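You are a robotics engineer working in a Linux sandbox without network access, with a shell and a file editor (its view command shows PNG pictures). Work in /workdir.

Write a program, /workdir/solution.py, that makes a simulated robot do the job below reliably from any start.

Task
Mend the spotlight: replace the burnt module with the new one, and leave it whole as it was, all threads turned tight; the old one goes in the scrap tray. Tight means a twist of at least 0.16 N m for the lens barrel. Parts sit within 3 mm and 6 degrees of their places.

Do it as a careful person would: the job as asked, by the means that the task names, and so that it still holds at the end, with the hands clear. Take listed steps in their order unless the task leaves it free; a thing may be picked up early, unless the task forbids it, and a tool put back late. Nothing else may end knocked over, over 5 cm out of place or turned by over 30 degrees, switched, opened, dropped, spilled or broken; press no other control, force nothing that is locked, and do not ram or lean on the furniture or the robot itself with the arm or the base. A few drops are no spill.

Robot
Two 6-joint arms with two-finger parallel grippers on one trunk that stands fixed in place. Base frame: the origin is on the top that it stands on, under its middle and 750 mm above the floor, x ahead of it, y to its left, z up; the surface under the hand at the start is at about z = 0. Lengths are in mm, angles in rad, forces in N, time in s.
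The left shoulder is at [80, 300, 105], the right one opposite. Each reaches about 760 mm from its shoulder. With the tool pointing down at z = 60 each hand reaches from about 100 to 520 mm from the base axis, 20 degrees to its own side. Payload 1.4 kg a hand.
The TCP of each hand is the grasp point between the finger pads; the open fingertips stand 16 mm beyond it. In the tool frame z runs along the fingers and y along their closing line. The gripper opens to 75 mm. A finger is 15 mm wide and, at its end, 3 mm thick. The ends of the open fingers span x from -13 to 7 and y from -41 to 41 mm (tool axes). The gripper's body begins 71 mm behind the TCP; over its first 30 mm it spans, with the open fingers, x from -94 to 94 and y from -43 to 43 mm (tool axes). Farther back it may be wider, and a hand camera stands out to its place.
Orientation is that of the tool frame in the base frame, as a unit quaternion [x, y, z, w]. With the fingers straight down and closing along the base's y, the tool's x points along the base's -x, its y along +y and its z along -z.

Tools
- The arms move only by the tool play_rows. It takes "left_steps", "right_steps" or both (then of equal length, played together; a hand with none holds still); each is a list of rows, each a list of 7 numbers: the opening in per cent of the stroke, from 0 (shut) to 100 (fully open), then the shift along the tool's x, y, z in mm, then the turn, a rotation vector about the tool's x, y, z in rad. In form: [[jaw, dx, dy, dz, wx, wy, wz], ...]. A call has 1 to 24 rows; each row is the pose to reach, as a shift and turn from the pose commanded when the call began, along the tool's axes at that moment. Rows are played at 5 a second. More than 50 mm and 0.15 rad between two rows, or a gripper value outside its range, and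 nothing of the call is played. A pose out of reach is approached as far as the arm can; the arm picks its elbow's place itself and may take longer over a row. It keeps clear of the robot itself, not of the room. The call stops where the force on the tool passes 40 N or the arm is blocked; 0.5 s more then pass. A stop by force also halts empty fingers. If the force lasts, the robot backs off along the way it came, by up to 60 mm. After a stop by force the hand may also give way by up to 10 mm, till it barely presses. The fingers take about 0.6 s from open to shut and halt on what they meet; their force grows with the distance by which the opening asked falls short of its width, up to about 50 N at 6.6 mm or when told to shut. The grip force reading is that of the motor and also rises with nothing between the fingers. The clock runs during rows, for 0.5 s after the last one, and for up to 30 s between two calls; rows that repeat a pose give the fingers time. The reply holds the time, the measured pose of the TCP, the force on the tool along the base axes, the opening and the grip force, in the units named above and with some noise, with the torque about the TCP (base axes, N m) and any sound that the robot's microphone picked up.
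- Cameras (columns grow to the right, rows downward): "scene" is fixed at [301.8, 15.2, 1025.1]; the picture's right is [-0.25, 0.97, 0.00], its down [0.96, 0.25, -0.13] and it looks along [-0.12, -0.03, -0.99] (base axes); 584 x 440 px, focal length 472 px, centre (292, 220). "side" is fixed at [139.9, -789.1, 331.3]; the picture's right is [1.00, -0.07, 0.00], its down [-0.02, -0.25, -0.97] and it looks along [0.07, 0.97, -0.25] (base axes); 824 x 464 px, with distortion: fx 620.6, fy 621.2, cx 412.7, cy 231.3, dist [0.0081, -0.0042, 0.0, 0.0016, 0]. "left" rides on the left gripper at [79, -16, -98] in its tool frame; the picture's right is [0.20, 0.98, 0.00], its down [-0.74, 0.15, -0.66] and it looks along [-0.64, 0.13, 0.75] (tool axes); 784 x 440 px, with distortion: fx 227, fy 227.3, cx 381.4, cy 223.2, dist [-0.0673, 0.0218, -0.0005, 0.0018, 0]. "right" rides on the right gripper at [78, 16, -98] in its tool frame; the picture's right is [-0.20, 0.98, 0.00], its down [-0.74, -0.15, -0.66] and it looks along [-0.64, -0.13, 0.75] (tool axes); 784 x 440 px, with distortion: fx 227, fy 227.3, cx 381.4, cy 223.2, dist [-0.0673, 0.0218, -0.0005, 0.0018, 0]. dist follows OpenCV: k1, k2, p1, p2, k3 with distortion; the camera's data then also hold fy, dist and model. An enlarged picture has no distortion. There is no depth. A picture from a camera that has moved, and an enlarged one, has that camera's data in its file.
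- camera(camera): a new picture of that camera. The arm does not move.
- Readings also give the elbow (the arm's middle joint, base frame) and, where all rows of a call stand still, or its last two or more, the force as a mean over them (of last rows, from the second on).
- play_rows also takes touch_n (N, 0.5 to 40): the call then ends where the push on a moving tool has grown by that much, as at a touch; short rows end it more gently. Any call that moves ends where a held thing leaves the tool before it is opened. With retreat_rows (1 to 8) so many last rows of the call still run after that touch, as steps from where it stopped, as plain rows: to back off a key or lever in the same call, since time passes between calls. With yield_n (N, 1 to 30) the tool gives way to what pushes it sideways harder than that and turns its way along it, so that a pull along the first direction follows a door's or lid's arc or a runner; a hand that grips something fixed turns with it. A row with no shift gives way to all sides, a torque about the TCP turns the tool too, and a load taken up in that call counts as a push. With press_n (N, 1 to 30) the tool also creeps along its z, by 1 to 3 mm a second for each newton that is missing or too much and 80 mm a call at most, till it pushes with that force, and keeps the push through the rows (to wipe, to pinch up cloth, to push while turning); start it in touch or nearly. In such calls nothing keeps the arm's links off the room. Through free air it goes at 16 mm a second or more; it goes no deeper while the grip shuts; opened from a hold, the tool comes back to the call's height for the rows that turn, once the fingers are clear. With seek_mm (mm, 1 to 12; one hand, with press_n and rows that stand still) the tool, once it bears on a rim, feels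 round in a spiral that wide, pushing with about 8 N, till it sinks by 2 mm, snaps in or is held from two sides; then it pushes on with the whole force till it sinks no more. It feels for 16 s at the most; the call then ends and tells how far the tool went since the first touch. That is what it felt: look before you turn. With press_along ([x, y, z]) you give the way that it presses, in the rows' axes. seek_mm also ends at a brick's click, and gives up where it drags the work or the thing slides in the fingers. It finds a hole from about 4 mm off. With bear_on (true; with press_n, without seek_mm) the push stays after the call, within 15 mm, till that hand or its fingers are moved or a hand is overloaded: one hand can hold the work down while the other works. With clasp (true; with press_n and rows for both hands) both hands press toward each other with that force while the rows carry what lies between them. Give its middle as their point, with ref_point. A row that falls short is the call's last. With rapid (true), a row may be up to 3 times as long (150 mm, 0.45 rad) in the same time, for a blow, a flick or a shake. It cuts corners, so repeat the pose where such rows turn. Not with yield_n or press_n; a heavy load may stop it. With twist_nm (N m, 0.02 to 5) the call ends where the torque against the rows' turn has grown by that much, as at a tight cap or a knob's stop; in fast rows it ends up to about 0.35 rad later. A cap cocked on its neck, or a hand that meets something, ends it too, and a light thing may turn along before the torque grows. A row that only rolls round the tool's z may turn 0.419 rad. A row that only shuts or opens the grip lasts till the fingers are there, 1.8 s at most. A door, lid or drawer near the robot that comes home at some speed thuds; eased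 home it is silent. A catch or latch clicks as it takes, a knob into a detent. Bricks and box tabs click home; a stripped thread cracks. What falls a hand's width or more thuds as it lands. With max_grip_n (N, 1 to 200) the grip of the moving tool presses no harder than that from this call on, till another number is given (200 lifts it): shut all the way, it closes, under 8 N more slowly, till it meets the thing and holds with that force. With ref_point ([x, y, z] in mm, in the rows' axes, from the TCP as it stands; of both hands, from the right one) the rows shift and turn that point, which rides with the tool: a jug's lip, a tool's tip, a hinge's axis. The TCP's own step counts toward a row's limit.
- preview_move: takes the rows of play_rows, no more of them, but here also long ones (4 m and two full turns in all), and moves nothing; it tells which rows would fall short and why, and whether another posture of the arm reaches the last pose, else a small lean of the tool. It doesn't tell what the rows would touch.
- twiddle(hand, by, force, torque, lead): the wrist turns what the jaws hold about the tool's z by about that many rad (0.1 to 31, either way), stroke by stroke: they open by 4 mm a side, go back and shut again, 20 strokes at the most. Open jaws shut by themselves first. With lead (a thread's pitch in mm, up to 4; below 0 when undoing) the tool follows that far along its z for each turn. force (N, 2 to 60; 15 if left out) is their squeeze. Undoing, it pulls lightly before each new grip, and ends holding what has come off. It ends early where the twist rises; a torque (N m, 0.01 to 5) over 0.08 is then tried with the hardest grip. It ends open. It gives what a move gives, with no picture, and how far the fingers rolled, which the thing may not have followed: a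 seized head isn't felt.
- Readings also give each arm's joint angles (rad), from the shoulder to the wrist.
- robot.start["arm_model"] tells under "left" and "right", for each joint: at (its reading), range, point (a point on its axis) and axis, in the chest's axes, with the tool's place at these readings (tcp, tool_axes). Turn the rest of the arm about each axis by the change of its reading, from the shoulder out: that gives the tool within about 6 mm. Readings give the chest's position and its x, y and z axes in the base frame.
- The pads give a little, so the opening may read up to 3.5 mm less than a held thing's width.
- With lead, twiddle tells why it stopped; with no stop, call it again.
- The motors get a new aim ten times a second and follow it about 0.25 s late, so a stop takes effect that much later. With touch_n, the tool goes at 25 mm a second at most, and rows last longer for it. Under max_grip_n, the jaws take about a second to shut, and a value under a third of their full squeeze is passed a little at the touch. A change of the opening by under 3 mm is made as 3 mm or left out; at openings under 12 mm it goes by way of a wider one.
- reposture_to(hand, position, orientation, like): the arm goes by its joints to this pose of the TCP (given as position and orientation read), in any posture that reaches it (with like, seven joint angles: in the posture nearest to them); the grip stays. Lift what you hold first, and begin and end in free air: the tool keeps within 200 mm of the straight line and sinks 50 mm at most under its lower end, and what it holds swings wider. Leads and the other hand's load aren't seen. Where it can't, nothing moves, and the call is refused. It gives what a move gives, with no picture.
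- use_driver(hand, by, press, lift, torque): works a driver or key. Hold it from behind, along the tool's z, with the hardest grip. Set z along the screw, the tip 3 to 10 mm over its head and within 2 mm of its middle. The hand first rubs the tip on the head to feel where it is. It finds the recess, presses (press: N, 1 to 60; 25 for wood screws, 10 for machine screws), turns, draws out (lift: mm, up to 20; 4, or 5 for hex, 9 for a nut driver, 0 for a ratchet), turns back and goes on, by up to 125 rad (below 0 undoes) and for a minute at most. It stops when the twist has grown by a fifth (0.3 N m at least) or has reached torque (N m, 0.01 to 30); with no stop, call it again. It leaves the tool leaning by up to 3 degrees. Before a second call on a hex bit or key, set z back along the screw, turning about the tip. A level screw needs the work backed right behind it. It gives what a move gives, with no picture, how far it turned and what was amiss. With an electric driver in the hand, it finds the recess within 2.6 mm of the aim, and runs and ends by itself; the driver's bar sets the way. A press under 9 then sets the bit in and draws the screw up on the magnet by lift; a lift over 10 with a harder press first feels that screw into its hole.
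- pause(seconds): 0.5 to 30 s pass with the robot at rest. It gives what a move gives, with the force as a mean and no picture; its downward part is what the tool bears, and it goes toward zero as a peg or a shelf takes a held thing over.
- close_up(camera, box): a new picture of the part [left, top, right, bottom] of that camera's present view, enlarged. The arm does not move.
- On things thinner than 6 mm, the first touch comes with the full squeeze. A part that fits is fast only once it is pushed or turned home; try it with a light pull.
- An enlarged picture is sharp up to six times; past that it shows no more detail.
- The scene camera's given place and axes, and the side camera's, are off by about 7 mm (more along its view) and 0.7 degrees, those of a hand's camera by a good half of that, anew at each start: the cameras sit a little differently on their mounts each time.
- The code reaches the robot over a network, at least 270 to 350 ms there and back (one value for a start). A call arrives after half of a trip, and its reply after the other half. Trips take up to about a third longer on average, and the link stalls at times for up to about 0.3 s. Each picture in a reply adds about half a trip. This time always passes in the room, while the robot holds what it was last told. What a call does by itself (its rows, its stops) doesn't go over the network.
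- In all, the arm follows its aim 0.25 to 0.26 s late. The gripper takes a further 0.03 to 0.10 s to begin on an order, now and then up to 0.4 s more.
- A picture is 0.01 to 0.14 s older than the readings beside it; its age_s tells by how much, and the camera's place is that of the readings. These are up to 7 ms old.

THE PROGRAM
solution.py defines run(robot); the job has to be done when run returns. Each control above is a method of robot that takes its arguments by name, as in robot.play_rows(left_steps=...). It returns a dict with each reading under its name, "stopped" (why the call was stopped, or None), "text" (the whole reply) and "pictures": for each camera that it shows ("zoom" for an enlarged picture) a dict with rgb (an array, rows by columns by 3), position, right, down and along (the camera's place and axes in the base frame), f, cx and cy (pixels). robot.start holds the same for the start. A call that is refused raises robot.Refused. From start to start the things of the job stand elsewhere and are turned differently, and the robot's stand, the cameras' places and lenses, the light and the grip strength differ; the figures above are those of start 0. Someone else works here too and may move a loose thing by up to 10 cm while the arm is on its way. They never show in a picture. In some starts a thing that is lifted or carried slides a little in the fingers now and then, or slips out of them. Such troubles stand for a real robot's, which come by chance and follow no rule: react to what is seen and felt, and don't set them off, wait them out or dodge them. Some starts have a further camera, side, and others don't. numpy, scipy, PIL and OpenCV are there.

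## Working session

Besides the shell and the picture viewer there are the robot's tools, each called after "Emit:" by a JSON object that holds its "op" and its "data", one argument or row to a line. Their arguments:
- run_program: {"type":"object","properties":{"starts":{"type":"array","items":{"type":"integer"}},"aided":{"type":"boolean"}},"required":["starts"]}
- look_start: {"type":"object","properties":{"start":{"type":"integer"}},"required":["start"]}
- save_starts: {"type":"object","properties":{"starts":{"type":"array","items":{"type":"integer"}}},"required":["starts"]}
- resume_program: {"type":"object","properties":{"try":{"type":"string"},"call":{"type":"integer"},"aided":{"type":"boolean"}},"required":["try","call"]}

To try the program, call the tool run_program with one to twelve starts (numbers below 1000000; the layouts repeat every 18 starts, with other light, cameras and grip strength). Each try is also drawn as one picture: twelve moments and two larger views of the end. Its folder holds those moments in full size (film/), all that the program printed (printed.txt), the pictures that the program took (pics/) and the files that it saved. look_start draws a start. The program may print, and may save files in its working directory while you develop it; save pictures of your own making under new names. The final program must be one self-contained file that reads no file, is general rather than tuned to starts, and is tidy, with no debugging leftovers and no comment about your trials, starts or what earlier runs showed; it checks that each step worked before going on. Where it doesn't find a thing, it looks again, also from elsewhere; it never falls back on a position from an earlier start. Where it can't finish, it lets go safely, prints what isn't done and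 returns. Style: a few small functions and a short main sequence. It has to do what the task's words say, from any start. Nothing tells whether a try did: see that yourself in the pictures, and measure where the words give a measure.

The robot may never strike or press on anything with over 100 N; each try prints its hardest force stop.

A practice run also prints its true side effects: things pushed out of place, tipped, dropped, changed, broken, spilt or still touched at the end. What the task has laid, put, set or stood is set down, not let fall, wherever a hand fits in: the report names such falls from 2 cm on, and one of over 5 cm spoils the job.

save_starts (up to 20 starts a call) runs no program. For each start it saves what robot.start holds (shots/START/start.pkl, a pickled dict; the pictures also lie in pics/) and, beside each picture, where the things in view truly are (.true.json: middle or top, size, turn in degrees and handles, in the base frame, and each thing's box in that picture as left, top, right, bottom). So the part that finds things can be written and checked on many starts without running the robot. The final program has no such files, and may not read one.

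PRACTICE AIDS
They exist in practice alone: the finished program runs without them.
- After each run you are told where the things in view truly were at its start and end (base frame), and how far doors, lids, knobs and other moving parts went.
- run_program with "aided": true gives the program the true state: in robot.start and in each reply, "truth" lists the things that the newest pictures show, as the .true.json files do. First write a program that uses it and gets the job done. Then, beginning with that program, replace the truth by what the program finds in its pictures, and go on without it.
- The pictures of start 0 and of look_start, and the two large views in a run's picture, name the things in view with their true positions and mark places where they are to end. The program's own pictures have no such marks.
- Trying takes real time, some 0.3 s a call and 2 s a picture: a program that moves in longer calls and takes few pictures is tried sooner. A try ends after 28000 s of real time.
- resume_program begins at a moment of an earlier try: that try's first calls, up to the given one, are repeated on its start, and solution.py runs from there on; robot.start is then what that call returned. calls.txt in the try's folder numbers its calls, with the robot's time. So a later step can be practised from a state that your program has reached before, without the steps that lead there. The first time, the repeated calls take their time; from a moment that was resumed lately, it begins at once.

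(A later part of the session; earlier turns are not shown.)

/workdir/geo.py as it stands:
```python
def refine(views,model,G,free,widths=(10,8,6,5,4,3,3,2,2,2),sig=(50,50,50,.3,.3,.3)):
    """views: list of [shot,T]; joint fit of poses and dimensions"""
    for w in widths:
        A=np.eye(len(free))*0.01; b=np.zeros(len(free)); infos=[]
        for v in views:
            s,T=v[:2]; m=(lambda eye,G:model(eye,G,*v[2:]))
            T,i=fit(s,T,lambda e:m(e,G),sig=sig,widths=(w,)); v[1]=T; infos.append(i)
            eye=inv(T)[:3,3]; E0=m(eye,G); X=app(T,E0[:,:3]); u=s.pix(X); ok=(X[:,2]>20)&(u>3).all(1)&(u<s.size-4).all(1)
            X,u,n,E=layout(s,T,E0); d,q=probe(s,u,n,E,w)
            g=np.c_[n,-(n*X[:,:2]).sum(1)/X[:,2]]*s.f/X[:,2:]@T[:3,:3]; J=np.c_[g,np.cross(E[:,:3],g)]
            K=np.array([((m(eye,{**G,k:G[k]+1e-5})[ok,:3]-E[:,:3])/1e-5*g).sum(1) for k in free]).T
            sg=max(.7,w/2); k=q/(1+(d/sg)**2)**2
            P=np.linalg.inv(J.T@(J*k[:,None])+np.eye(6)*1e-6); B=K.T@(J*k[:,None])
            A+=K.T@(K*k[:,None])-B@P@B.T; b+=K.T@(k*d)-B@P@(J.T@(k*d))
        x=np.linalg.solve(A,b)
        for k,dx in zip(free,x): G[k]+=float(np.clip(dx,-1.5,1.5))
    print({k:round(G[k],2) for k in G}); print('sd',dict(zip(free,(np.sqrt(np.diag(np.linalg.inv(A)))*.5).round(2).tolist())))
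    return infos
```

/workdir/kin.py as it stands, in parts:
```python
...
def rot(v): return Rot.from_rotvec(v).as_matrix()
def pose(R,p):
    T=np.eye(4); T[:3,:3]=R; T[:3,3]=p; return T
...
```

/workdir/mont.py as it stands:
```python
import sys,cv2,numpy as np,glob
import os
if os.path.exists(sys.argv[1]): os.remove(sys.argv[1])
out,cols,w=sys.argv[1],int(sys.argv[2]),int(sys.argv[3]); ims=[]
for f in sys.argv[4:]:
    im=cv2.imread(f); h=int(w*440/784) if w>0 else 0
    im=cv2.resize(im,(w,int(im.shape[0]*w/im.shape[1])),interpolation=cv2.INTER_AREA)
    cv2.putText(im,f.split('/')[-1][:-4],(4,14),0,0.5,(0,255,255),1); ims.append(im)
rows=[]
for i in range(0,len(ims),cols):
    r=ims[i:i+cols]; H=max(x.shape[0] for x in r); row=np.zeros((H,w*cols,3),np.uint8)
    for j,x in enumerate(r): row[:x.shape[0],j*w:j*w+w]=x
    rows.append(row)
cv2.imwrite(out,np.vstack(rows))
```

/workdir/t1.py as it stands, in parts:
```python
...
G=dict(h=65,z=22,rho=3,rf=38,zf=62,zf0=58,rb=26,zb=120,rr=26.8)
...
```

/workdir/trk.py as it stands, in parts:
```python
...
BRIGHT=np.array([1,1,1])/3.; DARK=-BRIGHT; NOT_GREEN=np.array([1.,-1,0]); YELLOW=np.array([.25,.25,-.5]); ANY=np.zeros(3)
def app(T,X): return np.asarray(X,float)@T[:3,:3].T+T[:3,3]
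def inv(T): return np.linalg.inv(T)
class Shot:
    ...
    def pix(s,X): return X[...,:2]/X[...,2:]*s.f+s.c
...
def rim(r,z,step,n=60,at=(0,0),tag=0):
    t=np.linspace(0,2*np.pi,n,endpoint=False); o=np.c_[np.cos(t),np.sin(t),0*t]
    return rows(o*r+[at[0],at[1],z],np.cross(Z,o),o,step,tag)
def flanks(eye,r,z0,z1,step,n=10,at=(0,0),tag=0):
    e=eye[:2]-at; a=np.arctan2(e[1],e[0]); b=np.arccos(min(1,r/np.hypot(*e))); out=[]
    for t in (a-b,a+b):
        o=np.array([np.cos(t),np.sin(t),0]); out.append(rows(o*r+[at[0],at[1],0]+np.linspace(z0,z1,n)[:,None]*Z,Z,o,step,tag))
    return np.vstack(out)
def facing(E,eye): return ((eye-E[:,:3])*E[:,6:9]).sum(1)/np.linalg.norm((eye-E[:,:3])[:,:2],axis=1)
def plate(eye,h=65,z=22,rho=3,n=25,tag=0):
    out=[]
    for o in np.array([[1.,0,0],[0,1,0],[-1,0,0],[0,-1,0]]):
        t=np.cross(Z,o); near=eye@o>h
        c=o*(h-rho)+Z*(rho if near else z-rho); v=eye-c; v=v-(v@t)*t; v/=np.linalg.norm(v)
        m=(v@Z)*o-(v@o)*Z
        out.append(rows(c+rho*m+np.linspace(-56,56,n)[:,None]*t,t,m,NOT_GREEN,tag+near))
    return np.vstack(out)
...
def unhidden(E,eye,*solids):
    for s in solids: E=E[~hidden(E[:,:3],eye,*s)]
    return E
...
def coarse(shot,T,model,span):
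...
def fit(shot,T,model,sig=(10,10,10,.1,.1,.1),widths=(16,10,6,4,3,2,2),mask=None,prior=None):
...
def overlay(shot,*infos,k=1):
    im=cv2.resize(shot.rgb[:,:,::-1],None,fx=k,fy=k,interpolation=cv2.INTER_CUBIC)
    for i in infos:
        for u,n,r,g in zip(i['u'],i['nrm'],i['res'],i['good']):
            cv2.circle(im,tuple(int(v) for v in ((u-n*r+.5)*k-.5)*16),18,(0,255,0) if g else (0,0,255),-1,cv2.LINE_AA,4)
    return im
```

View /workdir/v/a.png

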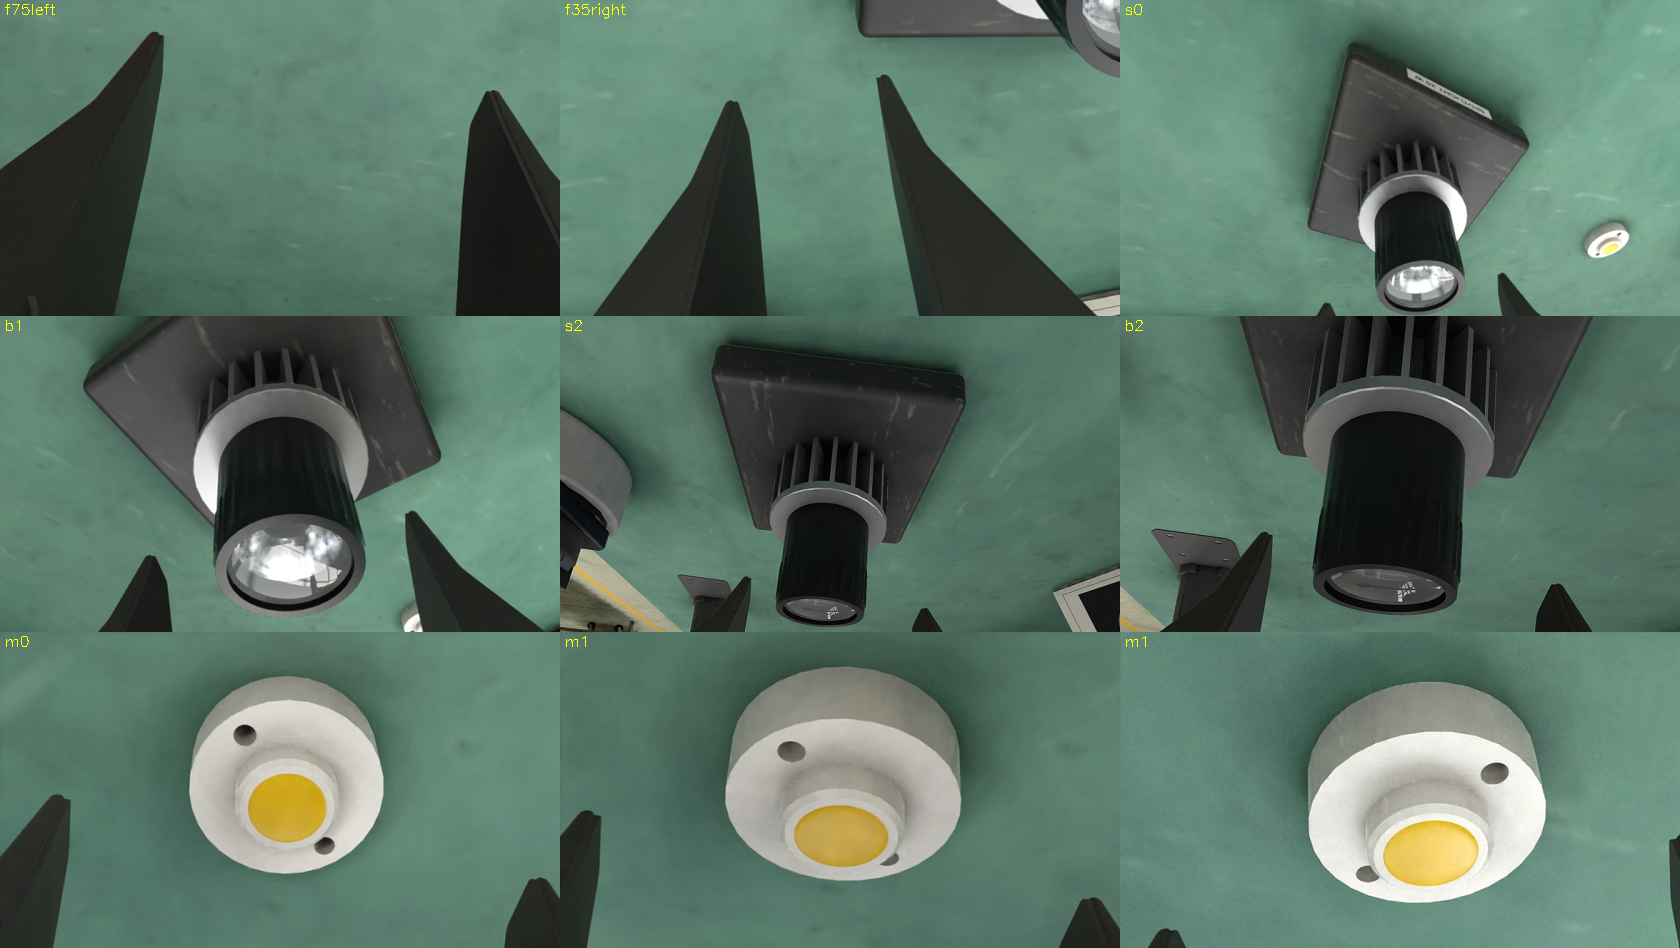

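```bash
cd /workdir; cat > t3.py <<'EOF'
__name__='x'; exec(open('t1.py').read()); exec(open('geo.py').read()); import glob
from scipy.optimize import least_squares
LL=[e for d in sorted(glob.glob('runs/006*')) for e in pickle.load(open(d+'/log.pkl','rb'))]
def tr(e,n):
    t=[t for t in e['truth'] if t['name']==n]
    return pose(rot([0,0,np.radians(t[0]['yaw'])]),[*t[0]['centre'][:2],0]) if t else None
G.update(z=26,rho=4,rf=37.5,zf0=57,rb=26.5,rr=27.2); V=[]; L=[e for e in LL if e['name'][0] in 'sb']
for e in L:
    s=Shot(e['pic']); T=coarse(s,inv(s.pose)@tr(e,'spotlight body'),model,s.f*0.12); T,i=fit(s,T,model,widths=(16,16,10,10)); V.append([s,T])
I=refine(V,model,G,['z','rho','rf','zf0','rb','rr'],widths=(10,8,8,6,5,4,3,3,2,2,2))
for e,(s,T),i in zip(L,V,I):
    C=tr(e,'spotlight body')@inv(T); Tt=C@inv(s.pose)@e['T']
    print(e['name'],i['share'].round(2),i['n'],i['rms'].round(2),'dp',Tt[:3,3]-e['T'][:3,3],'dR(tool)',np.degrees(Rot.from_matrix(e['T'][:3,:3].T@Tt[:3,:3]).as_rotvec()),e['q'])
M=dict(r=19,z=11,rb=10,zb=17,ry=7.7,zy=17,rh=2.2,dh=14.5)
def module(eye,G):
    foot=rim(G['r'],0,BRIGHT,tag=0); top=rim(G['r'],G['z'],BRIGHT,tag=1); boss=rim(G['rb'],G['zb'],ANY,40,tag=2)
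    holes=np.vstack([rim(G['rh'],G['z'],DARK,16,(k*G['dh'],0),tag=4) for k in(-1,1)])
    return np.vstack([foot[facing(foot,eye)>.1],flanks(eye,G['r'],2,9,BRIGHT,6,tag=5),unhidden(np.vstack([top,holes]),eye,(10.6,11.2,17.5)),boss[facing(boss,eye)>0],rim(G['ry'],G['zy'],YELLOW,40,tag=3)])
L=[e for e in LL if e['name'][0]=='m']; V=[]
for e in L:
    s=Shot(e['pic']); m=lambda x:module(x,M); T=coarse(s,inv(s.pose)@tr(e,'new module'),m,s.f*0.1); T,i=fit(s,T,m,widths=(20,16,16,10,10)); V.append([s,T])
I=refine(V,module,M,['z','rb','zb','ry','zy','rh','dh'],widths=(10,8,8,6,5,4,3,3,2,2,2))
for n,(e,(s,T),i) in enumerate(zip(L,V,I)):
    C=tr(e,'new module')@inv(T); Tt=C@inv(s.pose)@e['T']
    print(e['name'],i['share'].round(2),i['n'],i['rms'].round(2),'dp',Tt[:3,3]-e['T'][:3,3],'dR(tool)',np.degrees(Rot.from_matrix(e['T'][:3,:3].T@Tt[:3,:3]).as_rotvec()),e['q'])
    cv2.imwrite('v/o_m%d.png'%n,overlay(s,i))
for e in LL[:4]:
    s=Shot(e['pic']); g=s.im[...,1]-s.im[...,0]; m=((g<14)&(s.im.max(2)<75)).astype(np.uint8); m=cv2.morphologyEx(m,cv2.MORPH_OPEN,np.ones((3,3)))
    cs=sorted(cv2.findContours(m,cv2.RETR_EXTERNAL,cv2.CHAIN_APPROX_NONE)[0],key=cv2.contourArea)[-2:]
    print(e['name'],e['opening'],[cv2.approxPolyDP(c,2.5,True)[:,0].tolist() for c in cs])
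EOF
python3 t3.py
```

```text
{'h': 65, 'z': 31.39, 'rho': 12.9, 'rf': 37.57, 'zf': 62, 'zf0': 57.35, 'rb': 26.43, 'zb': 120, 'rr': 27.18}
sd {'z': 0.07, 'rho': 0.1, 'rf': 0.01, 'zf0': 0.02, 'rb': 0.01, 'rr': 0.01}
s0 0.93 288 0.33 dp [ 1.82 -1.18 -3.73] dR(tool) [-1.29  0.36  2.46] [ 1.03 -0.21  1.84  1.18  1.57 -0.  ]
b0 0.92 252 0.39 dp [ 1.79 -1.22 -3.74] dR(tool) [-1.28  0.38  2.42] [ 1.03 -0.21  1.84  1.18  1.57 -0.  ]
s1 0.95 286 0.44 dp [ 2.09 -1.37 -3.59] dR(tool) [-1.65 -0.4   2.43] [1.05 0.03 1.69 1.28 1.67 0.61]
b1 0.9 251 0.48 dp [ 2.12 -1.33 -3.67] dR(tool) [-1.62 -0.38  2.39] [1.05 0.03 1.69 1.28 1.67 0.61]
s2 0.92 295 0.33 dp [-0.23 -2.09 -3.56] dR(tool) [-0.29  1.01  2.54] [ 0.75 -0.39  2.09  1.    1.15 -0.71]
b2 0.93 256 0.43 dp [-0.26 -2.11 -3.67] dR(tool) [-0.3   0.98  2.51] [ 0.75 -0.39  2.09  1.    1.15 -0.71]
s0 0.98 297 0.35 dp [-4.7  10.57  3.06] dR(tool) [-0.41  0.92  1.32] [ 0.76 -0.14  1.78  1.17  1.58  0.01]
b0 0.95 266 0.42 dp [-4.66 10.66  2.82] dR(tool) [-0.38  0.82  1.42] [ 0.76 -0.14  1.78  1.17  1.58  0.01]
s1 0.91 286 0.4 dp [-5.54  5.71  5.71] dR(tool) [-1.15  0.65  1.24] [0.77 0.09 1.61 1.29 1.67 0.6 ]
b1 0.89 255 0.44 dp [-5.47  5.79  5.5 ] dR(tool) [-1.1   0.66  1.3 ] [0.77 0.09 1.61 1.29 1.67 0.6 ]
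s2 0.89 288 0.51 dp [-2.9  11.36  0.61] dR(tool) [0.77 0.32 0.92] [ 0.49 -0.33  2.04  0.98  1.16 -0.69]
b2 0.75 251 0.49 dp [-3.7  11.34  0.29] dR(tool) [0.37 0.06 0.63] [ 0.49 -0.33  2.04  0.98  1.16 -0.69]
s0 0.85 280 0.38 dp [-5.54 -3.68 -4.01] dR(tool) [0.21 1.66 2.43] [ 0.43 -0.42  1.97  1.25  1.57  0.01]
b0 0.87 254 0.48 dp [-5.26 -3.8  -4.34] dR(tool) [0.11 1.65 2.3 ] [ 0.43 -0.42  1.97  1.25  1.57  0.01]
s1 0.94 288 0.4 dp [-2.99 -6.48 -0.98] dR(tool) [-0.91  1.24  2.57] [ 0.41 -0.2   1.89  1.3   1.48 -0.61]
b1 0.87 261 0.44 dp [-2.96 -6.49 -1.17] dR(tool) [-0.9   1.25  2.59] [ 0.41 -0.2   1.89  1.3   1.48 -0.61]
s2 0.98 286 0.39 dp [-2.95 -3.26 -7.35] dR(tool) [1.67 1.21 1.15] [ 0.85 -0.6   2.18  1.16  2.05  0.84]
b2 0.93 258 0.47 dp [-3.06 -3.27 -7.47] dR(tool) [1.67 1.16 1.19] [ 0.85 -0.6   2.18  1.16  2.05  0.84]
s0 0.89 289 0.38 dp [-11.72  -0.87  -2.61] dR(tool) [-1.6  -2.61 -0.08] [ 1.04 -0.4   1.96  1.24  1.57  0.01]
b0 0.89 253 0.44 dp [-11.74  -0.91  -2.67] dR(tool) [-1.6  -2.63 -0.11] [ 1.04 -0.4   1.96  1.24  1.57  0.01]
s1 0.9 284 0.41 dp [-5.2  -0.13 -2.34] dR(tool) [-0.42 -2.96 -0.35] [ 1.03 -0.17  1.87  1.3   1.48 -0.61]
b1 0.83 249 0.4 dp [-5.25 -0.12 -2.45] dR(tool) [-0.4  -2.97 -0.29] [ 1.03 -0.17  1.87  1.3   1.48 -0.61]
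s2 0.93 269 0.44 dp [-20.     1.72  -6.94] dR(tool) [-2.22  0.05  0.48] [ 1.45 -0.58  2.17  1.14  2.04  0.83]
b2 0.86 251 0.42 dp [-19.81   1.8   -7.13] dR(tool) [-2.21  0.06  0.49] [ 1.45 -0.58  2.17  1.14  2.04  0.83]
{'r': 19, 'z': 10.99, 'rb': 10.01, 'zb': 15.97, 'ry': 7.45, 'zy': 16.98, 'rh': 2.11, 'dh': 14.5}
sd {'z': 0.01, 'rb': 0.01, 'zb': 0.03, 'ry': 0.0, 'zy': 0.02, 'rh': 0.01, 'dh': 0.01}
m0 0.99 182 0.22 dp [ 4.13 -2.91 -3.95] dR(tool) [-1.8   1.93 -1.61] [ 0.56 -0.08  2.15  1.06  1.57  0.  ]
m1 1.0 179 0.28 dp [ 4.01 -3.25 -5.32] dR(tool) [-1.73  2.14 -1.79] [ 0.55 -0.4   2.46  0.74  1.57 -0.  ]
m0 0.98 185 0.3 dp [ 2.56 -2.58  0.16] dR(tool) [ 0.99  2.   -1.78] [0.61 0.89 0.6  1.48 1.57 0.02]
m1 0.98 183 0.24 dp [ 1.43 -3.75 -2.38] dR(tool) [ 0.77  2.45 -1.87] [0.61 0.46 1.45 0.79 1.57 0.02]
m0 0.98 178 0.2 dp [ 0.89 -1.9   0.92] dR(tool) [-1.69 -0.15  0.25] [0.84 0.61 1.28 1.25 1.57 0.  ]
m1 0.99 169 0.23 dp [-0.41 -0.06  1.39] dR(tool) [-1.49 -0.    0.49] [0.84 0.32 1.79 0.7  1.57 0.  ]
m0 0.99 187 0.2 dp [-8.13 -3.59  0.21] dR(tool) [-2.29 -2.64 -0.01] [0.61 0.6  1.29 1.25 1.58 0.  ]
m1 0.99 179 0.22 dp [-9.22 -4.69 -0.11] dR(tool) [-2.05 -2.52 -0.37] [0.61 0.3  1.8  0.69 1.57 0.  ]
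f75left 75.0 [[[684, 141], [660, 194], [649, 302], [641, 442], [783, 442], [783, 263], [768, 246], [702, 143], [696, 139]], [[230, 60], [220, 55], [213, 56], [129, 157], [0, 253], [0, 442], [160, 442], [164, 430], [171, 427], [174, 432], [179, 432], [180, 426], [168, 424], [166, 416], [207, 234], [223, 146]]]
f35left 34.1 [[[360, 83], [350, 78], [342, 82], [283, 187], [66, 403], [58, 405], [0, 393], [0, 400], [56, 412], [31, 442], [295, 442], [335, 241]], [[588, 105], [585, 112], [580, 110], [566, 122], [549, 172], [536, 280], [524, 442], [783, 442], [783, 415], [639, 231], [600, 154], [595, 136], [590, 132], [594, 129], [596, 113], [593, 105]]]
f75right 75.0 [[[111, 139], [99, 138], [92, 144], [26, 248], [0, 277], [0, 442], [156, 442], [148, 306], [136, 194]], [[595, 47], [584, 54], [587, 118], [612, 248], [658, 442], [783, 442], [783, 208], [695, 148], [603, 49]]]
f35right 34.1 [[[231, 117], [215, 119], [159, 234], [0, 442], [278, 442], [267, 299], [251, 171]], [[449, 77], [477, 249], [517, 442], [783, 442], [783, 406], [538, 185], [516, 157], [469, 77], [463, 72]]]
```

```bash
cd /workdir; cat > t4.py <<'EOF'
__name__='x'; exec(open('t1.py').read()); exec(open('geo.py').read()); import glob
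from scipy.optimize import least_squares
LL=[e for d in sorted(glob.glob('runs/006*')) for e in pickle.load(open(d+'/log.pkl','rb'))]
F=[e for e in LL if e['name'][0]=='f']
obs={'tip':[(0,-1,230,60),(0,1,684,141),(1,-1,360,83),(2,-1,111,139),(2,1,584,54),(3,-1,231,117),(3,1,449,77)],
     'obend':[(0,-1,129,157),(0,1,768,246),(1,-1,283,187),(1,1,639,231),(2,-1,26,248),(2,1,695,148),(3,-1,159,234),(3,1,538,185)],
     'ibend':[(0,1,660,194),(1,1,549,172),(2,-1,136,194),(2,1,587,118),(3,-1,251,171)],
     'otip':[(0,-1,213,56),(0,1,702,143),(1,-1,342,82),(2,-1,92,144),(2,1,603,49),(3,-1,215,119),(3,1,469,77)]}
S=[Shot(e['pic']) for e in F[:4]]
def res(x):
    r=[]
    for j,(k,o) in enumerate(obs.items()):
        for n,sg,u,v in o:
            P=x[6+3*j:9+3*j]*[1,sg,1]+[0,sg*F[n]['opening']/2,0]+x[3*(n//2):3*(n//2)+3]
            r+=list(S[n].pix(app(inv(S[n].pose)@F[n]['T'],P))-[u,v])
    return np.r_[r,x[:6]*0.3,x[7]*10,x[13]*10]
o=least_squares(res,np.zeros(18),loss='soft_l1'); print(o.x.reshape(-1,3),abs(o.fun).max())
# back-project the inner edge and outer edge
for n,sg,pts in [(0,-1,[(223,146),(207,234),(166,416)]),(2,-1,[(148,306),(156,442)]),(2,1,[(612,248),(658,442)]),(1,-1,[(335,241),(295,442)])]:
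    T=inv(F[n]['T'])@S[n].pose; c=T[:3,3]-o.x[3*(n//2):3*(n//2)+3]
    for u in pts:
        d=T[:3,:3]@np.r_[(np.array(u)-S[n].c)/S[n].f,1]; print(n,sg,c+d*(sg*F[n]['opening']/2-c[1])/d[1])
EOF
python3 t4.py
```

```text
[[-1.72  2.94  2.21]
 [ 1.72  2.58 -2.21]
 [ 8.19  0.18 13.94]
 [ 5.44  9.4  -8.79]
 [-2.85  0.05 13.13]
 [ 8.48  3.02 13.52]] 12.543886944494488
0 -1 [ -4.59 -37.5    8.65]
0 -1 [-13.86 -37.5   -2.48]
0 -1 [-25.56 -37.5  -28.76]
2 -1 [-16.   -37.5   -1.15]
2 -1 [-28.65 -37.5  -19.24]
2 1 [-14.88  37.5   -4.27]
2 1 [-27.01  37.5  -30.41]
1 -1 [-28.23 -17.05  15.26]
1 -1 [1231.15  -17.05 -852.96]
```

```bash
cd /workdir; cat > t5.py <<'EOF'
__name__='x'; exec(open('t1.py').read()); exec(open('geo.py').read()); import glob
LL=[e for d in sorted(glob.glob('runs/006*')) for e in pickle.load(open(d+'/log.pkl','rb'))]
F=[e for e in LL if e['name'][0]=='f']
def seg(a,b,o,n,tag):
    a,b=np.array(a,float),np.array(b,float); return rows(a+np.linspace(.12,.88,n)[:,None]*(b-a),(b-a)/np.linalg.norm(b-a),o,DARK,tag)
def fing(eye,G,op):
    out=[]
    for s in(-1,1):
        P=lambda x,y,z:[x,s*(y+op/2),z]
        out+=[seg(P(7,0,16),P(G['bx'],0,G['bz']),[0,-s,0],8,0),seg(P(G['bx'],0,G['bz']),P(G['cx'],0,0),[0,-s,0],10,1),seg(P(G['cx'],0,0),P(G['dx'],0,-20),[0,-s,0],10,2),
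              seg(P(7,0,16),P(G['tx'],3,16),[0,0,1],6,3),seg(P(G['ax'],G['ay'],15),P(G['ex'],G['ey'],-5),[0,s,0],12,4),seg(P(G['fx'],G['fy'],-7),P(G['gx'],G['gy'],-22),[0,s,0],10,5)]
    return np.vstack(out)
H=dict(bx=-4,bz=15.2,cx=-14.5,dx=-24,tx=7,ax=7,ay=3,ex=4.2,ey=9.2,fx=4,fy=10,gx=3,gy=20)
V=[]
for e in F:
    s=Shot(e['pic']); m=lambda x:fing(x,H,e['opening']); T=inv(s.pose)@e['T']; T1=coarse(s,T,m,s.f*0.08)
    T[:3,3]=T1[:3,3]; T,i=fit(s,T,m,sig=(10,10,10,.005,.005,.005),widths=(30,20,16,16,10,10)); V.append([s,T,e['opening']])
if __name__=='x':
  I=refine(V,fing,H,list(H),widths=(20,20,15,15,10,8,8,6,5,4,3,3,2,2,2),sig=(20,20,20,.002,.002,.002))
  for n,(e,(s,T,_),i) in enumerate(zip(F,V,I)):
    D=inv(inv(s.pose)@e['T'])@T
    print(e['name'],i['share'].round(2),i['n'],i['rms'].round(2),D[:3,3],np.degrees(Rot.from_matrix(D[:3,:3]).as_rotvec()),[ (int(t),float(np.median(i['res'][i['E'][:,12]==t]).round(1))) for t in np.unique(i['E'][:,12])])
    cv2.imwrite('v/o_f%d.png'%n,overlay(s,i))
EOF
python3 t5.py; python3 mont.py v/a.png 2 784 v/o_f0.png v/o_f3.png
```

```text
{'bx': -3.47, 'bz': 15.3, 'cx': -14.95, 'dx': -22.24, 'tx': 7.92, 'ax': 7.52, 'ay': 3.01, 'ex': 12.04, 'ey': 5.17, 'fx': 15.95, 'fy': 3.56, 'gx': 25.5, 'gy': 2.22}
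sd {'bx': 0.1, 'bz': 0.27, 'cx': 0.76, 'dx': 1.13, 'tx': 0.05, 'ax': 0.09, 'ay': 0.04, 'ex': 0.64, 'ey': 0.16, 'fx': 1.11, 'fy': 0.33, 'gx': 1.63, 'gy': 0.45}
f75left 0.48 104 0.62 [-0.96  2.92  0.81] [0.11 0.08 0.  ] [(0, -1.0), (1, -0.1), (2, 0.3), (3, 0.0), (4, -2.2), (5, -5560.7)]
f35left 0.52 112 0.46 [-1.05  2.99  0.62] [-0.33  0.07  0.16] [(0, -0.1), (1, 0.1), (2, -1.9), (3, 0.1), (4, -0.3), (5, -1.8)]
f75right 0.44 107 0.52 [ 2.26  2.6  -3.44] [ 0.03  0.11 -0.2 ] [(0, -0.1), (1, 0.3), (2, 1.0), (3, 0.5), (4, -1.6), (5, -2.4)]
f35right 0.58 112 0.52 [ 2.9   2.83 -4.04] [ 0.4   0.07 -0.26] [(0, -0.2), (1, 0.2), (2, -2.7), (3, 0.2), (4, -0.6), (5, -1.9)]
f75left 0.4 112 0.54 [-7.85  0.45  8.68] [0.05 0.11 0.04] [(0, -0.5), (1, -0.0), (2, 0.2), (3, 10949.7), (4, -0.8), (5, -2.9)]
f35left 0.47 112 0.48 [-7.47  0.67  8.38] [-0.14  0.06  0.1 ] [(0, -0.1), (1, 0.2), (2, -2.7), (3, -1.8), (4, -0.1), (5, -2.7)]
f75right 0.51 106 0.51 [-0.47 -3.2   2.15] [-0.05  0.09 -0.09] [(0, -0.2), (1, 0.1), (2, 0.4), (3, 0.8), (4, -2.1), (5, 3.4)]
f35right 0.53 112 0.4 [-0.49 -3.17  2.19] [ 0.36  0.06 -0.24] [(0, -0.0), (1, 0.1), (2, -2.1), (3, -0.1), (4, -0.1), (5, -2.1)]
f75left 0.48 105 0.61 [1.04 1.62 2.58] [ 0.36  0.12 -0.26] [(0, -0.4), (1, 0.3), (2, 1.3), (3, 0.2), (4, -2.9), (5, -1.9)]
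f35left 0.51 112 0.5 [1.08 1.53 2.85] [-0.22  0.06  0.  ] [(0, -0.1), (1, 0.3), (2, -0.4), (3, 0.3), (4, 0.6), (5, -0.4)]
f75right 0.46 112 0.54 [-6.19 -0.37  2.05] [-0.14  0.13  0.03] [(0, -0.2), (1, 0.4), (2, 1.1), (3, 0.9), (4, -2.0), (5, -1.4)]
f35right 0.59 112 0.42 [-6.12 -0.19  2.22] [ 0.37  0.08 -0.15] [(0, -0.2), (1, 0.4), (2, -1.0), (3, 0.1), (4, -0.3), (5, -1.7)]
f75left 0.41 112 0.53 [-1.24 -6.64 -1.8 ] [ 0.14  0.16 -0.05] [(0, -0.3), (1, 0.5), (2, 1.6), (3, 0.6), (4, -1.5), (5, -2.1)]
f35left 0.68 112 0.58 [-0.98 -6.98 -1.99] [-0.36  0.09  0.16] [(0, -0.2), (1, 0.1), (2, 0.6), (3, 0.8), (4, -1.2), (5, -0.9)]
f75right 0.47 112 0.54 [-11.75   0.77   2.24] [ 0.21  0.1  -0.31] [(0, -0.2), (1, 0.3), (2, 1.0), (3, 0.9), (4, -1.4), (5, -2.3)]
f35right 0.52 112 0.4 [-10.97   0.94   1.37] [ 0.36  0.07 -0.25] [(0, 0.0), (1, 0.3), (2, -2.4), (3, -0.1), (4, 0.1), (5, 4.9)]
```

View /workdir/v/a.png

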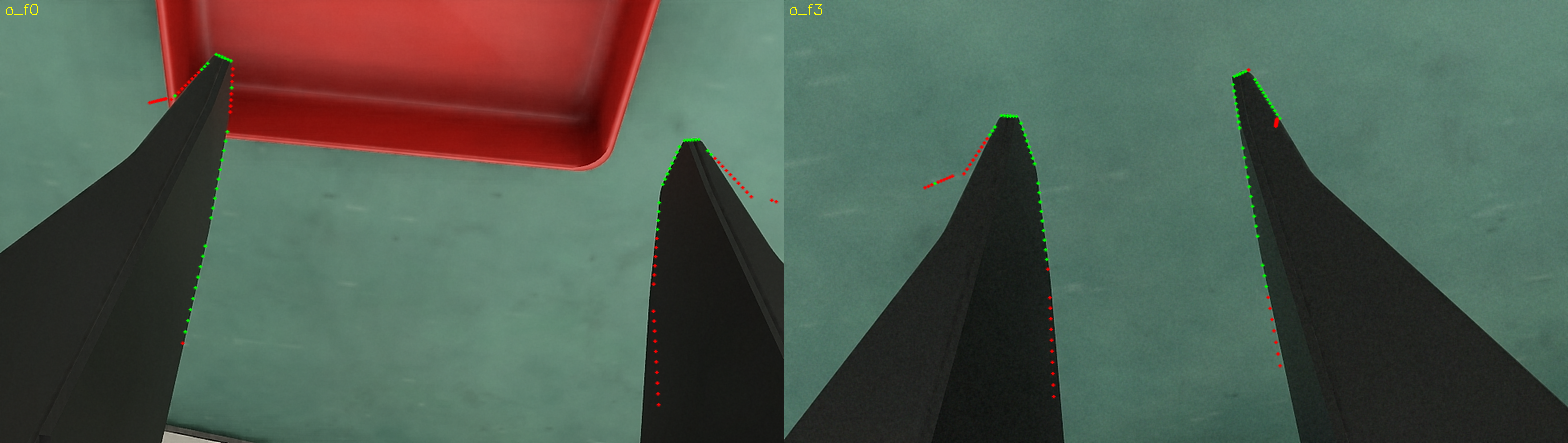

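```bash
cd /workdir; python3 - <<'EOF'
s=open('geo.py').read()
s=s.replace("for k,dx in zip(free,x): G[k]+=float(np.clip(dx,-1.5,1.5))","x*=min(1,1.5/abs(x).max())\n        for k,dx in zip(free,x): G[k]+=float(dx)").replace("np.eye(len(free))*0.01","np.eye(len(free))*5.0")
open('geo.py','w').write(s)
s=open('t5.py').read()
s=s.replace("widths=(20,20,15,15,10,8,8,6,5,4,3,3,2,2,2)","widths=(25,25,25,20,20,20,15,15,15,10,10,10,8,8,8,6,6,5,5,4,4,3,3,3,3,2,2,2)")
open('t5.py','w').write(s)
EOF
python3 t5.py | cut -c1-170; python3 mont.py v/a.png 2 784 v/o_f2.png v/o_f5.png
```

```text
{'bx': -3.55, 'bz': 15.99, 'cx': -17.25, 'dx': -28.98, 'tx': 7.78, 'ax': 8.09, 'ay': 2.49, 'ex': 10.19, 'ey': 4.58, 'fx': 9.85, 'fy': 5.07, 'gx': 13.93, 'gy': 5.17}
sd {'bx': 0.07, 'bz': 0.07, 'cx': 0.11, 'dx': 0.17, 'tx': 0.04, 'ax': 0.08, 'ay': 0.06, 'ex': 0.11, 'ey': 0.08, 'fx': 0.12, 'fy': 0.09, 'gx': 0.16, 'gy': 0.12}
f75left 0.65 107 0.46 [-0.55  2.63  0.29] [-0.34  0.09 -0.08] [(0, -0.1), (1, 0.1), (2, -0.4), (3, 0.4), (4, -0.1), (5, -2.1)]
f35left 0.66 112 0.42 [-0.57  3.02 -0.02] [-0.15 -0.03  0.11] [(0, -0.0), (1, -0.0), (2, -0.2), (3, 0.1), (4, -1.0), (5, -0.9)]
f75right 0.86 111 0.42 [ 2.78  2.95 -3.65] [ 0.85 -0.01 -0.13] [(0, -0.0), (1, -0.1), (2, 0.2), (3, -0.0), (4, -0.0), (5, -0.9)]
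f35right 0.71 112 0.34 [ 3.43  2.79 -4.68] [ 0.19 -0.06 -0.3 ] [(0, -0.0), (1, 0.1), (2, -0.2), (3, 0.0), (4, 0.0), (5, -0.6)]
f75left 0.75 112 0.53 [-6.79  0.15  8.67] [-0.75  0.1   0.09] [(0, -0.6), (1, -0.0), (2, 0.3), (3, -0.3), (4, -0.7), (5, -0.7)]
f35left 0.69 112 0.47 [-6.48  0.68  8.08] [-0.21 -0.01  0.18] [(0, -0.2), (1, 0.1), (2, -0.8), (3, 0.1), (4, -1.0), (5, 0.1)]
f75right 0.8 109 0.47 [ 0.04 -2.87  1.88] [ 0.72 -0.09 -0.1 ] [(0, 0.0), (1, -0.0), (2, 0.2), (3, -0.0), (4, -0.2), (5, 0.4)]
f35right 0.65 112 0.3 [-0.29 -3.15  1.75] [ 0.42  0.16 -0.09] [(0, 0.0), (1, -0.1), (2, -0.5), (3, 0.4), (4, -0.1), (5, -0.8)]
f75left 0.78 108 0.39 [1.44 1.3  2.27] [-0.31 -0.05 -0.42] [(0, -0.1), (1, 0.1), (2, 0.2), (3, -0.1), (4, -0.0), (5, 0.0)]
f35left 0.64 112 0.33 [1.6  1.55 2.27] [-0.04  0.1  -0.36] [(0, 0.0), (1, -0.0), (2, -0.4), (3, 0.4), (4, -0.3), (5, -1.1)]
f75right 0.8 111 0.45 [-5.66 -0.03  1.76] [0.61 0.16 0.11] [(0, -0.0), (1, 0.0), (2, 0.3), (3, -0.5), (4, 0.1), (5, -1.7)]
f35right 0.7 112 0.27 [-5.51 -0.28  1.54] [-0.06 -0.11 -0.08] [(0, -0.1), (1, 0.1), (2, -0.6), (3, -0.5), (4, 0.1), (5, 0.3)]
f75left 0.9 112 0.37 [-0.79 -6.94 -2.14] [-0.49  0.1  -0.23] [(0, -0.1), (1, -0.0), (2, 0.2), (3, -0.2), (4, 0.2), (5, -0.4)]
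f35left 0.65 112 0.3 [-0.06 -6.85 -2.69] [ 0.25 -0.25  0.06] [(0, -0.1), (1, 0.1), (2, -0.1), (3, -1.0), (4, -0.1), (5, 0.2)]
f75right 0.8 110 0.47 [-11.17   1.09   1.92] [ 0.91  0.2  -0.29] [(0, -0.0), (1, 0.1), (2, 0.2), (3, -0.6), (4, 0.3), (5, -0.5)]
f35right 0.68 111 0.28 [-10.6    0.88   1.04] [ 0.28 -0.03 -0.48] [(0, -0.1), (1, 0.2), (2, -0.1), (3, -0.5), (4, 0.0), (5, -0.0)]
```

View /workdir/v/a.png

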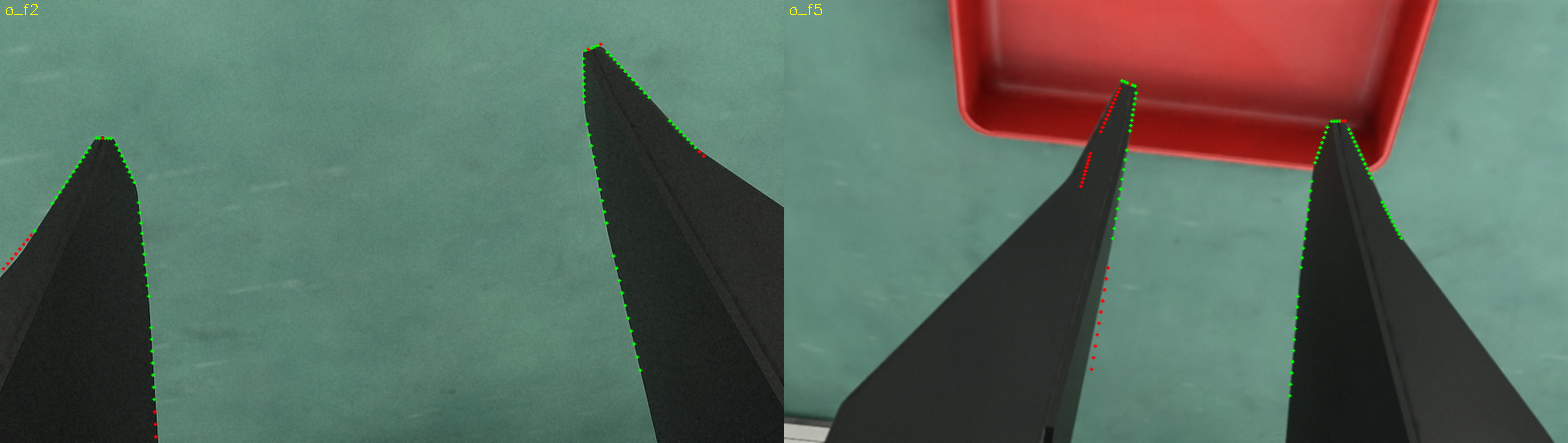

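```bash
cd /workdir; cat > t6.py <<'EOF'
__name__='y'; exec(open('t5.py').read())
from scipy.optimize import least_squares
def tr(e,n):
    t=[t for t in e['truth'] if t['name']==n]
    return pose(rot([0,0,np.radians(t[0]['yaw'])]),[*t[0]['centre'][:2],0]) if t else None
def model(eye,G):
    top=rim(G['rf'],G['zf'],BRIGHT,90,tag=2); low=rim(G['rf'],G['zf0'],ANY,90,tag=3); foot=rim(G['rb'],G['zf'],DARK,60,tag=4); lip=rim(G['rl'],G['zb'],ANY,60,tag=5)
    P=plate(eye,G['h'],G['z'],G['rho']); P=P[P[:,12]==0]; Q=plate(eye,G['h'],G['z'],G['rho0']); Q=Q[Q[:,12]==1]
    E=np.vstack([unhidden(np.vstack([P,Q]),eye,(40,22,63)),top,low[facing(low,eye)>.3]])
    return np.vstack([unhidden(E,eye,(29,63,122)),foot[facing(foot,eye)>.1],lip,flanks(eye,G['rb'],66,85,DARK,tag=6),flanks(eye,G['rr'],95,112,DARK,tag=7)])
G.update(z=26,rho=5,rho0=5,rf=37.5,zf0=57,rb=26.5,rr=27.2,rl=26.5); V=[]; L=[e for e in LL if e['name'][0] in 'sb']
for e in L:
    m=lambda x:model(x,G); s=Shot(e['pic']); T=coarse(s,inv(s.pose)@tr(e,'spotlight body'),m,s.f*0.12); T,i=fit(s,T,m,widths=(16,16,10,10)); V.append([s,T])
I=refine(V,model,G,['z','rho','rho0','rf','zf0','rb','rr','rl','zb'],widths=(10,8,8,6,6,6,5,5,4,4,3,3,3,2,2,2,2))
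for e,(s,T),i in zip(L,V,I):
    if e['name'][0]=='s': print(e['name'],i['share'].round(2),i['n'],i['rms'].round(2),[ (int(t),float(np.median(i['res'][i['E'][:,12]==t]).round(1))) for t in np.unique(i['E'][:,12])])
cv2.imwrite('v/a.png',overlay(V[4][0],I[4],k=2))
EOF
python3 t6.py
```

```text
{'bx': -3.55, 'bz': 15.99, 'cx': -17.25, 'dx': -28.98, 'tx': 7.78, 'ax': 8.09, 'ay': 2.49, 'ex': 10.19, 'ey': 4.58, 'fx': 9.85, 'fy': 5.07, 'gx': 13.93, 'gy': 5.17}
sd {'bx': 0.07, 'bz': 0.07, 'cx': 0.11, 'dx': 0.17, 'tx': 0.04, 'ax': 0.08, 'ay': 0.06, 'ex': 0.11, 'ey': 0.08, 'fx': 0.12, 'fy': 0.09, 'gx': 0.16, 'gy': 0.12}
f75left 0.65 107 0.46 [-0.55  2.63  0.29] [-0.34  0.09 -0.08] [(0, -0.1), (1, 0.1), (2, -0.4), (3, 0.4), (4, -0.1), (5, -2.1)]
f35left 0.66 112 0.42 [-0.57  3.02 -0.02] [-0.15 -0.03  0.11] [(0, -0.0), (1, -0.0), (2, -0.2), (3, 0.1), (4, -1.0), (5, -0.9)]
f75right 0.86 111 0.42 [ 2.78  2.95 -3.65] [ 0.85 -0.01 -0.13] [(0, -0.0), (1, -0.1), (2, 0.2), (3, -0.0), (4, -0.0), (5, -0.9)]
f35right 0.71 112 0.34 [ 3.43  2.79 -4.68] [ 0.19 -0.06 -0.3 ] [(0, -0.0), (1, 0.1), (2, -0.2), (3, 0.0), (4, 0.0), (5, -0.6)]
f75left 0.75 112 0.53 [-6.79  0.15  8.67] [-0.75  0.1   0.09] [(0, -0.6), (1, -0.0), (2, 0.3), (3, -0.3), (4, -0.7), (5, -0.7)]
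f35left 0.69 112 0.47 [-6.48  0.68  8.08] [-0.21 -0.01  0.18] [(0, -0.2), (1, 0.1), (2, -0.8), (3, 0.1), (4, -1.0), (5, 0.1)]
f75right 0.8 109 0.47 [ 0.04 -2.87  1.88] [ 0.72 -0.09 -0.1 ] [(0, 0.0), (1, -0.0), (2, 0.2), (3, -0.0), (4, -0.2), (5, 0.4)]
f35right 0.65 112 0.3 [-0.29 -3.15  1.75] [ 0.42  0.16 -0.09] [(0, 0.0), (1, -0.1), (2, -0.5), (3, 0.4), (4, -0.1), (5, -0.8)]
f75left 0.78 108 0.39 [1.44 1.3  2.27] [-0.31 -0.05 -0.42] [(0, -0.1), (1, 0.1), (2, 0.2), (3, -0.1), (4, -0.0), (5, 0.0)]
f35left 0.64 112 0.33 [1.6  1.55 2.27] [-0.04  0.1  -0.36] [(0, 0.0), (1, -0.0), (2, -0.4), (3, 0.4), (4, -0.3), (5, -1.1)]
f75right 0.8 111 0.45 [-5.66 -0.03  1.76] [0.61 0.16 0.11] [(0, -0.0), (1, 0.0), (2, 0.3), (3, -0.5), (4, 0.1), (5, -1.7)]
f35right 0.7 112 0.27 [-5.51 -0.28  1.54] [-0.06 -0.11 -0.08] [(0, -0.1), (1, 0.1), (2, -0.6), (3, -0.5), (4, 0.1), (5, 0.3)]
f75left 0.9 112 0.37 [-0.79 -6.94 -2.14] [-0.49  0.1  -0.23] [(0, -0.1), (1, -0.0), (2, 0.2), (3, -0.2), (4, 0.2), (5, -0.4)]
f35left 0.65 112 0.3 [-0.06 -6.85 -2.69] [ 0.25 -0.25  0.06] [(0, -0.1), (1, 0.1), (2, -0.1), (3, -1.0), (4, -0.1), (5, 0.2)]
f75right 0.8 110 0.47 [-11.17   1.09   1.92] [ 0.91  0.2  -0.29] [(0, -0.0), (1, 0.1), (2, 0.2), (3, -0.6), (4, 0.3), (5, -0.5)]
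f35right 0.68 111 0.28 [-10.6    0.88   1.04] [ 0.28 -0.03 -0.48] [(0, -0.1), (1, 0.2), (2, -0.1), (3, -0.5), (4, 0.0), (5, -0.0)]
{'h': 65, 'z': 26.04, 'rho': 4.55, 'rf': 37.91, 'zf': 62, 'zf0': 57.29, 'rb': 26.82, 'zb': 120.72, 'rr': 27.43, 'rho0': 9.69, 'rl': 26.54}
sd {'z': 0.1, 'rho': 0.15, 'rho0': 0.12, 'rf': 0.02, 'zf0': 0.02, 'rb': 0.01, 'rr': 0.01, 'rl': 0.02, 'zb': 0.02}
s0 0.91 290 0.28 [(0, 0.0), (1, 0.1), (2, -0.0), (3, -0.2), (4, -0.3), (5, -0.0), (6, 0.4), (7, 0.3)]
s1 0.93 286 0.32 [(0, -0.0), (1, 1.3), (2, -0.4), (3, -0.0), (4, -0.1), (5, 0.0), (6, 0.3), (7, 0.2)]
s2 0.86 294 0.33 [(0, 0.0), (1, -1.5), (2, 0.2), (3, -0.2), (4, -0.8), (5, -0.1), (6, 0.2), (7, 0.1)]
s0 0.98 297 0.36 [(0, -0.1), (1, -0.3), (2, 0.1), (3, 0.2), (4, -0.7), (5, 0.1), (6, 0.1), (7, -0.1)]
s1 0.87 286 0.38 [(0, -0.0), (1, 0.7), (2, -0.2), (3, 0.1), (4, -0.4), (5, 0.1), (6, 0.2), (7, -0.0)]
s2 0.87 288 0.44 [(0, -0.0), (1, -0.1), (2, 0.2), (3, 0.0), (4, -1.2), (5, -0.1), (6, -0.1), (7, -0.3)]
s0 0.87 281 0.38 [(0, -0.1), (1, -0.2), (2, -0.2), (3, 0.2), (4, -0.5), (5, 0.1), (6, 0.1), (7, -0.2)]
s1 0.98 289 0.36 [(0, 0.0), (1, 0.3), (2, 0.0), (3, -0.2), (4, -0.4), (5, -0.0), (6, 0.3), (7, -0.2)]
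s2 0.99 286 0.36 [(0, 0.0), (1, -0.2), (2, -0.1), (3, 0.3), (4, -0.8), (5, -0.0), (6, 0.2), (7, -0.0)]
s0 0.88 289 0.36 [(0, 0.0), (1, -0.2), (2, 0.0), (3, -0.0), (4, -0.6), (5, 0.0), (6, 0.0), (7, -0.2)]
s1 0.91 285 0.34 [(0, 0.1), (1, 0.3), (2, 0.1), (3, -0.2), (4, -0.6), (5, -0.2), (6, 0.3), (7, 0.1)]
s2 0.94 269 0.44 [(0, 0.0), (1, -0.5), (2, 0.0), (3, 0.2), (4, -0.9), (5, -0.0), (6, 0.1), (7, -0.1)]
```

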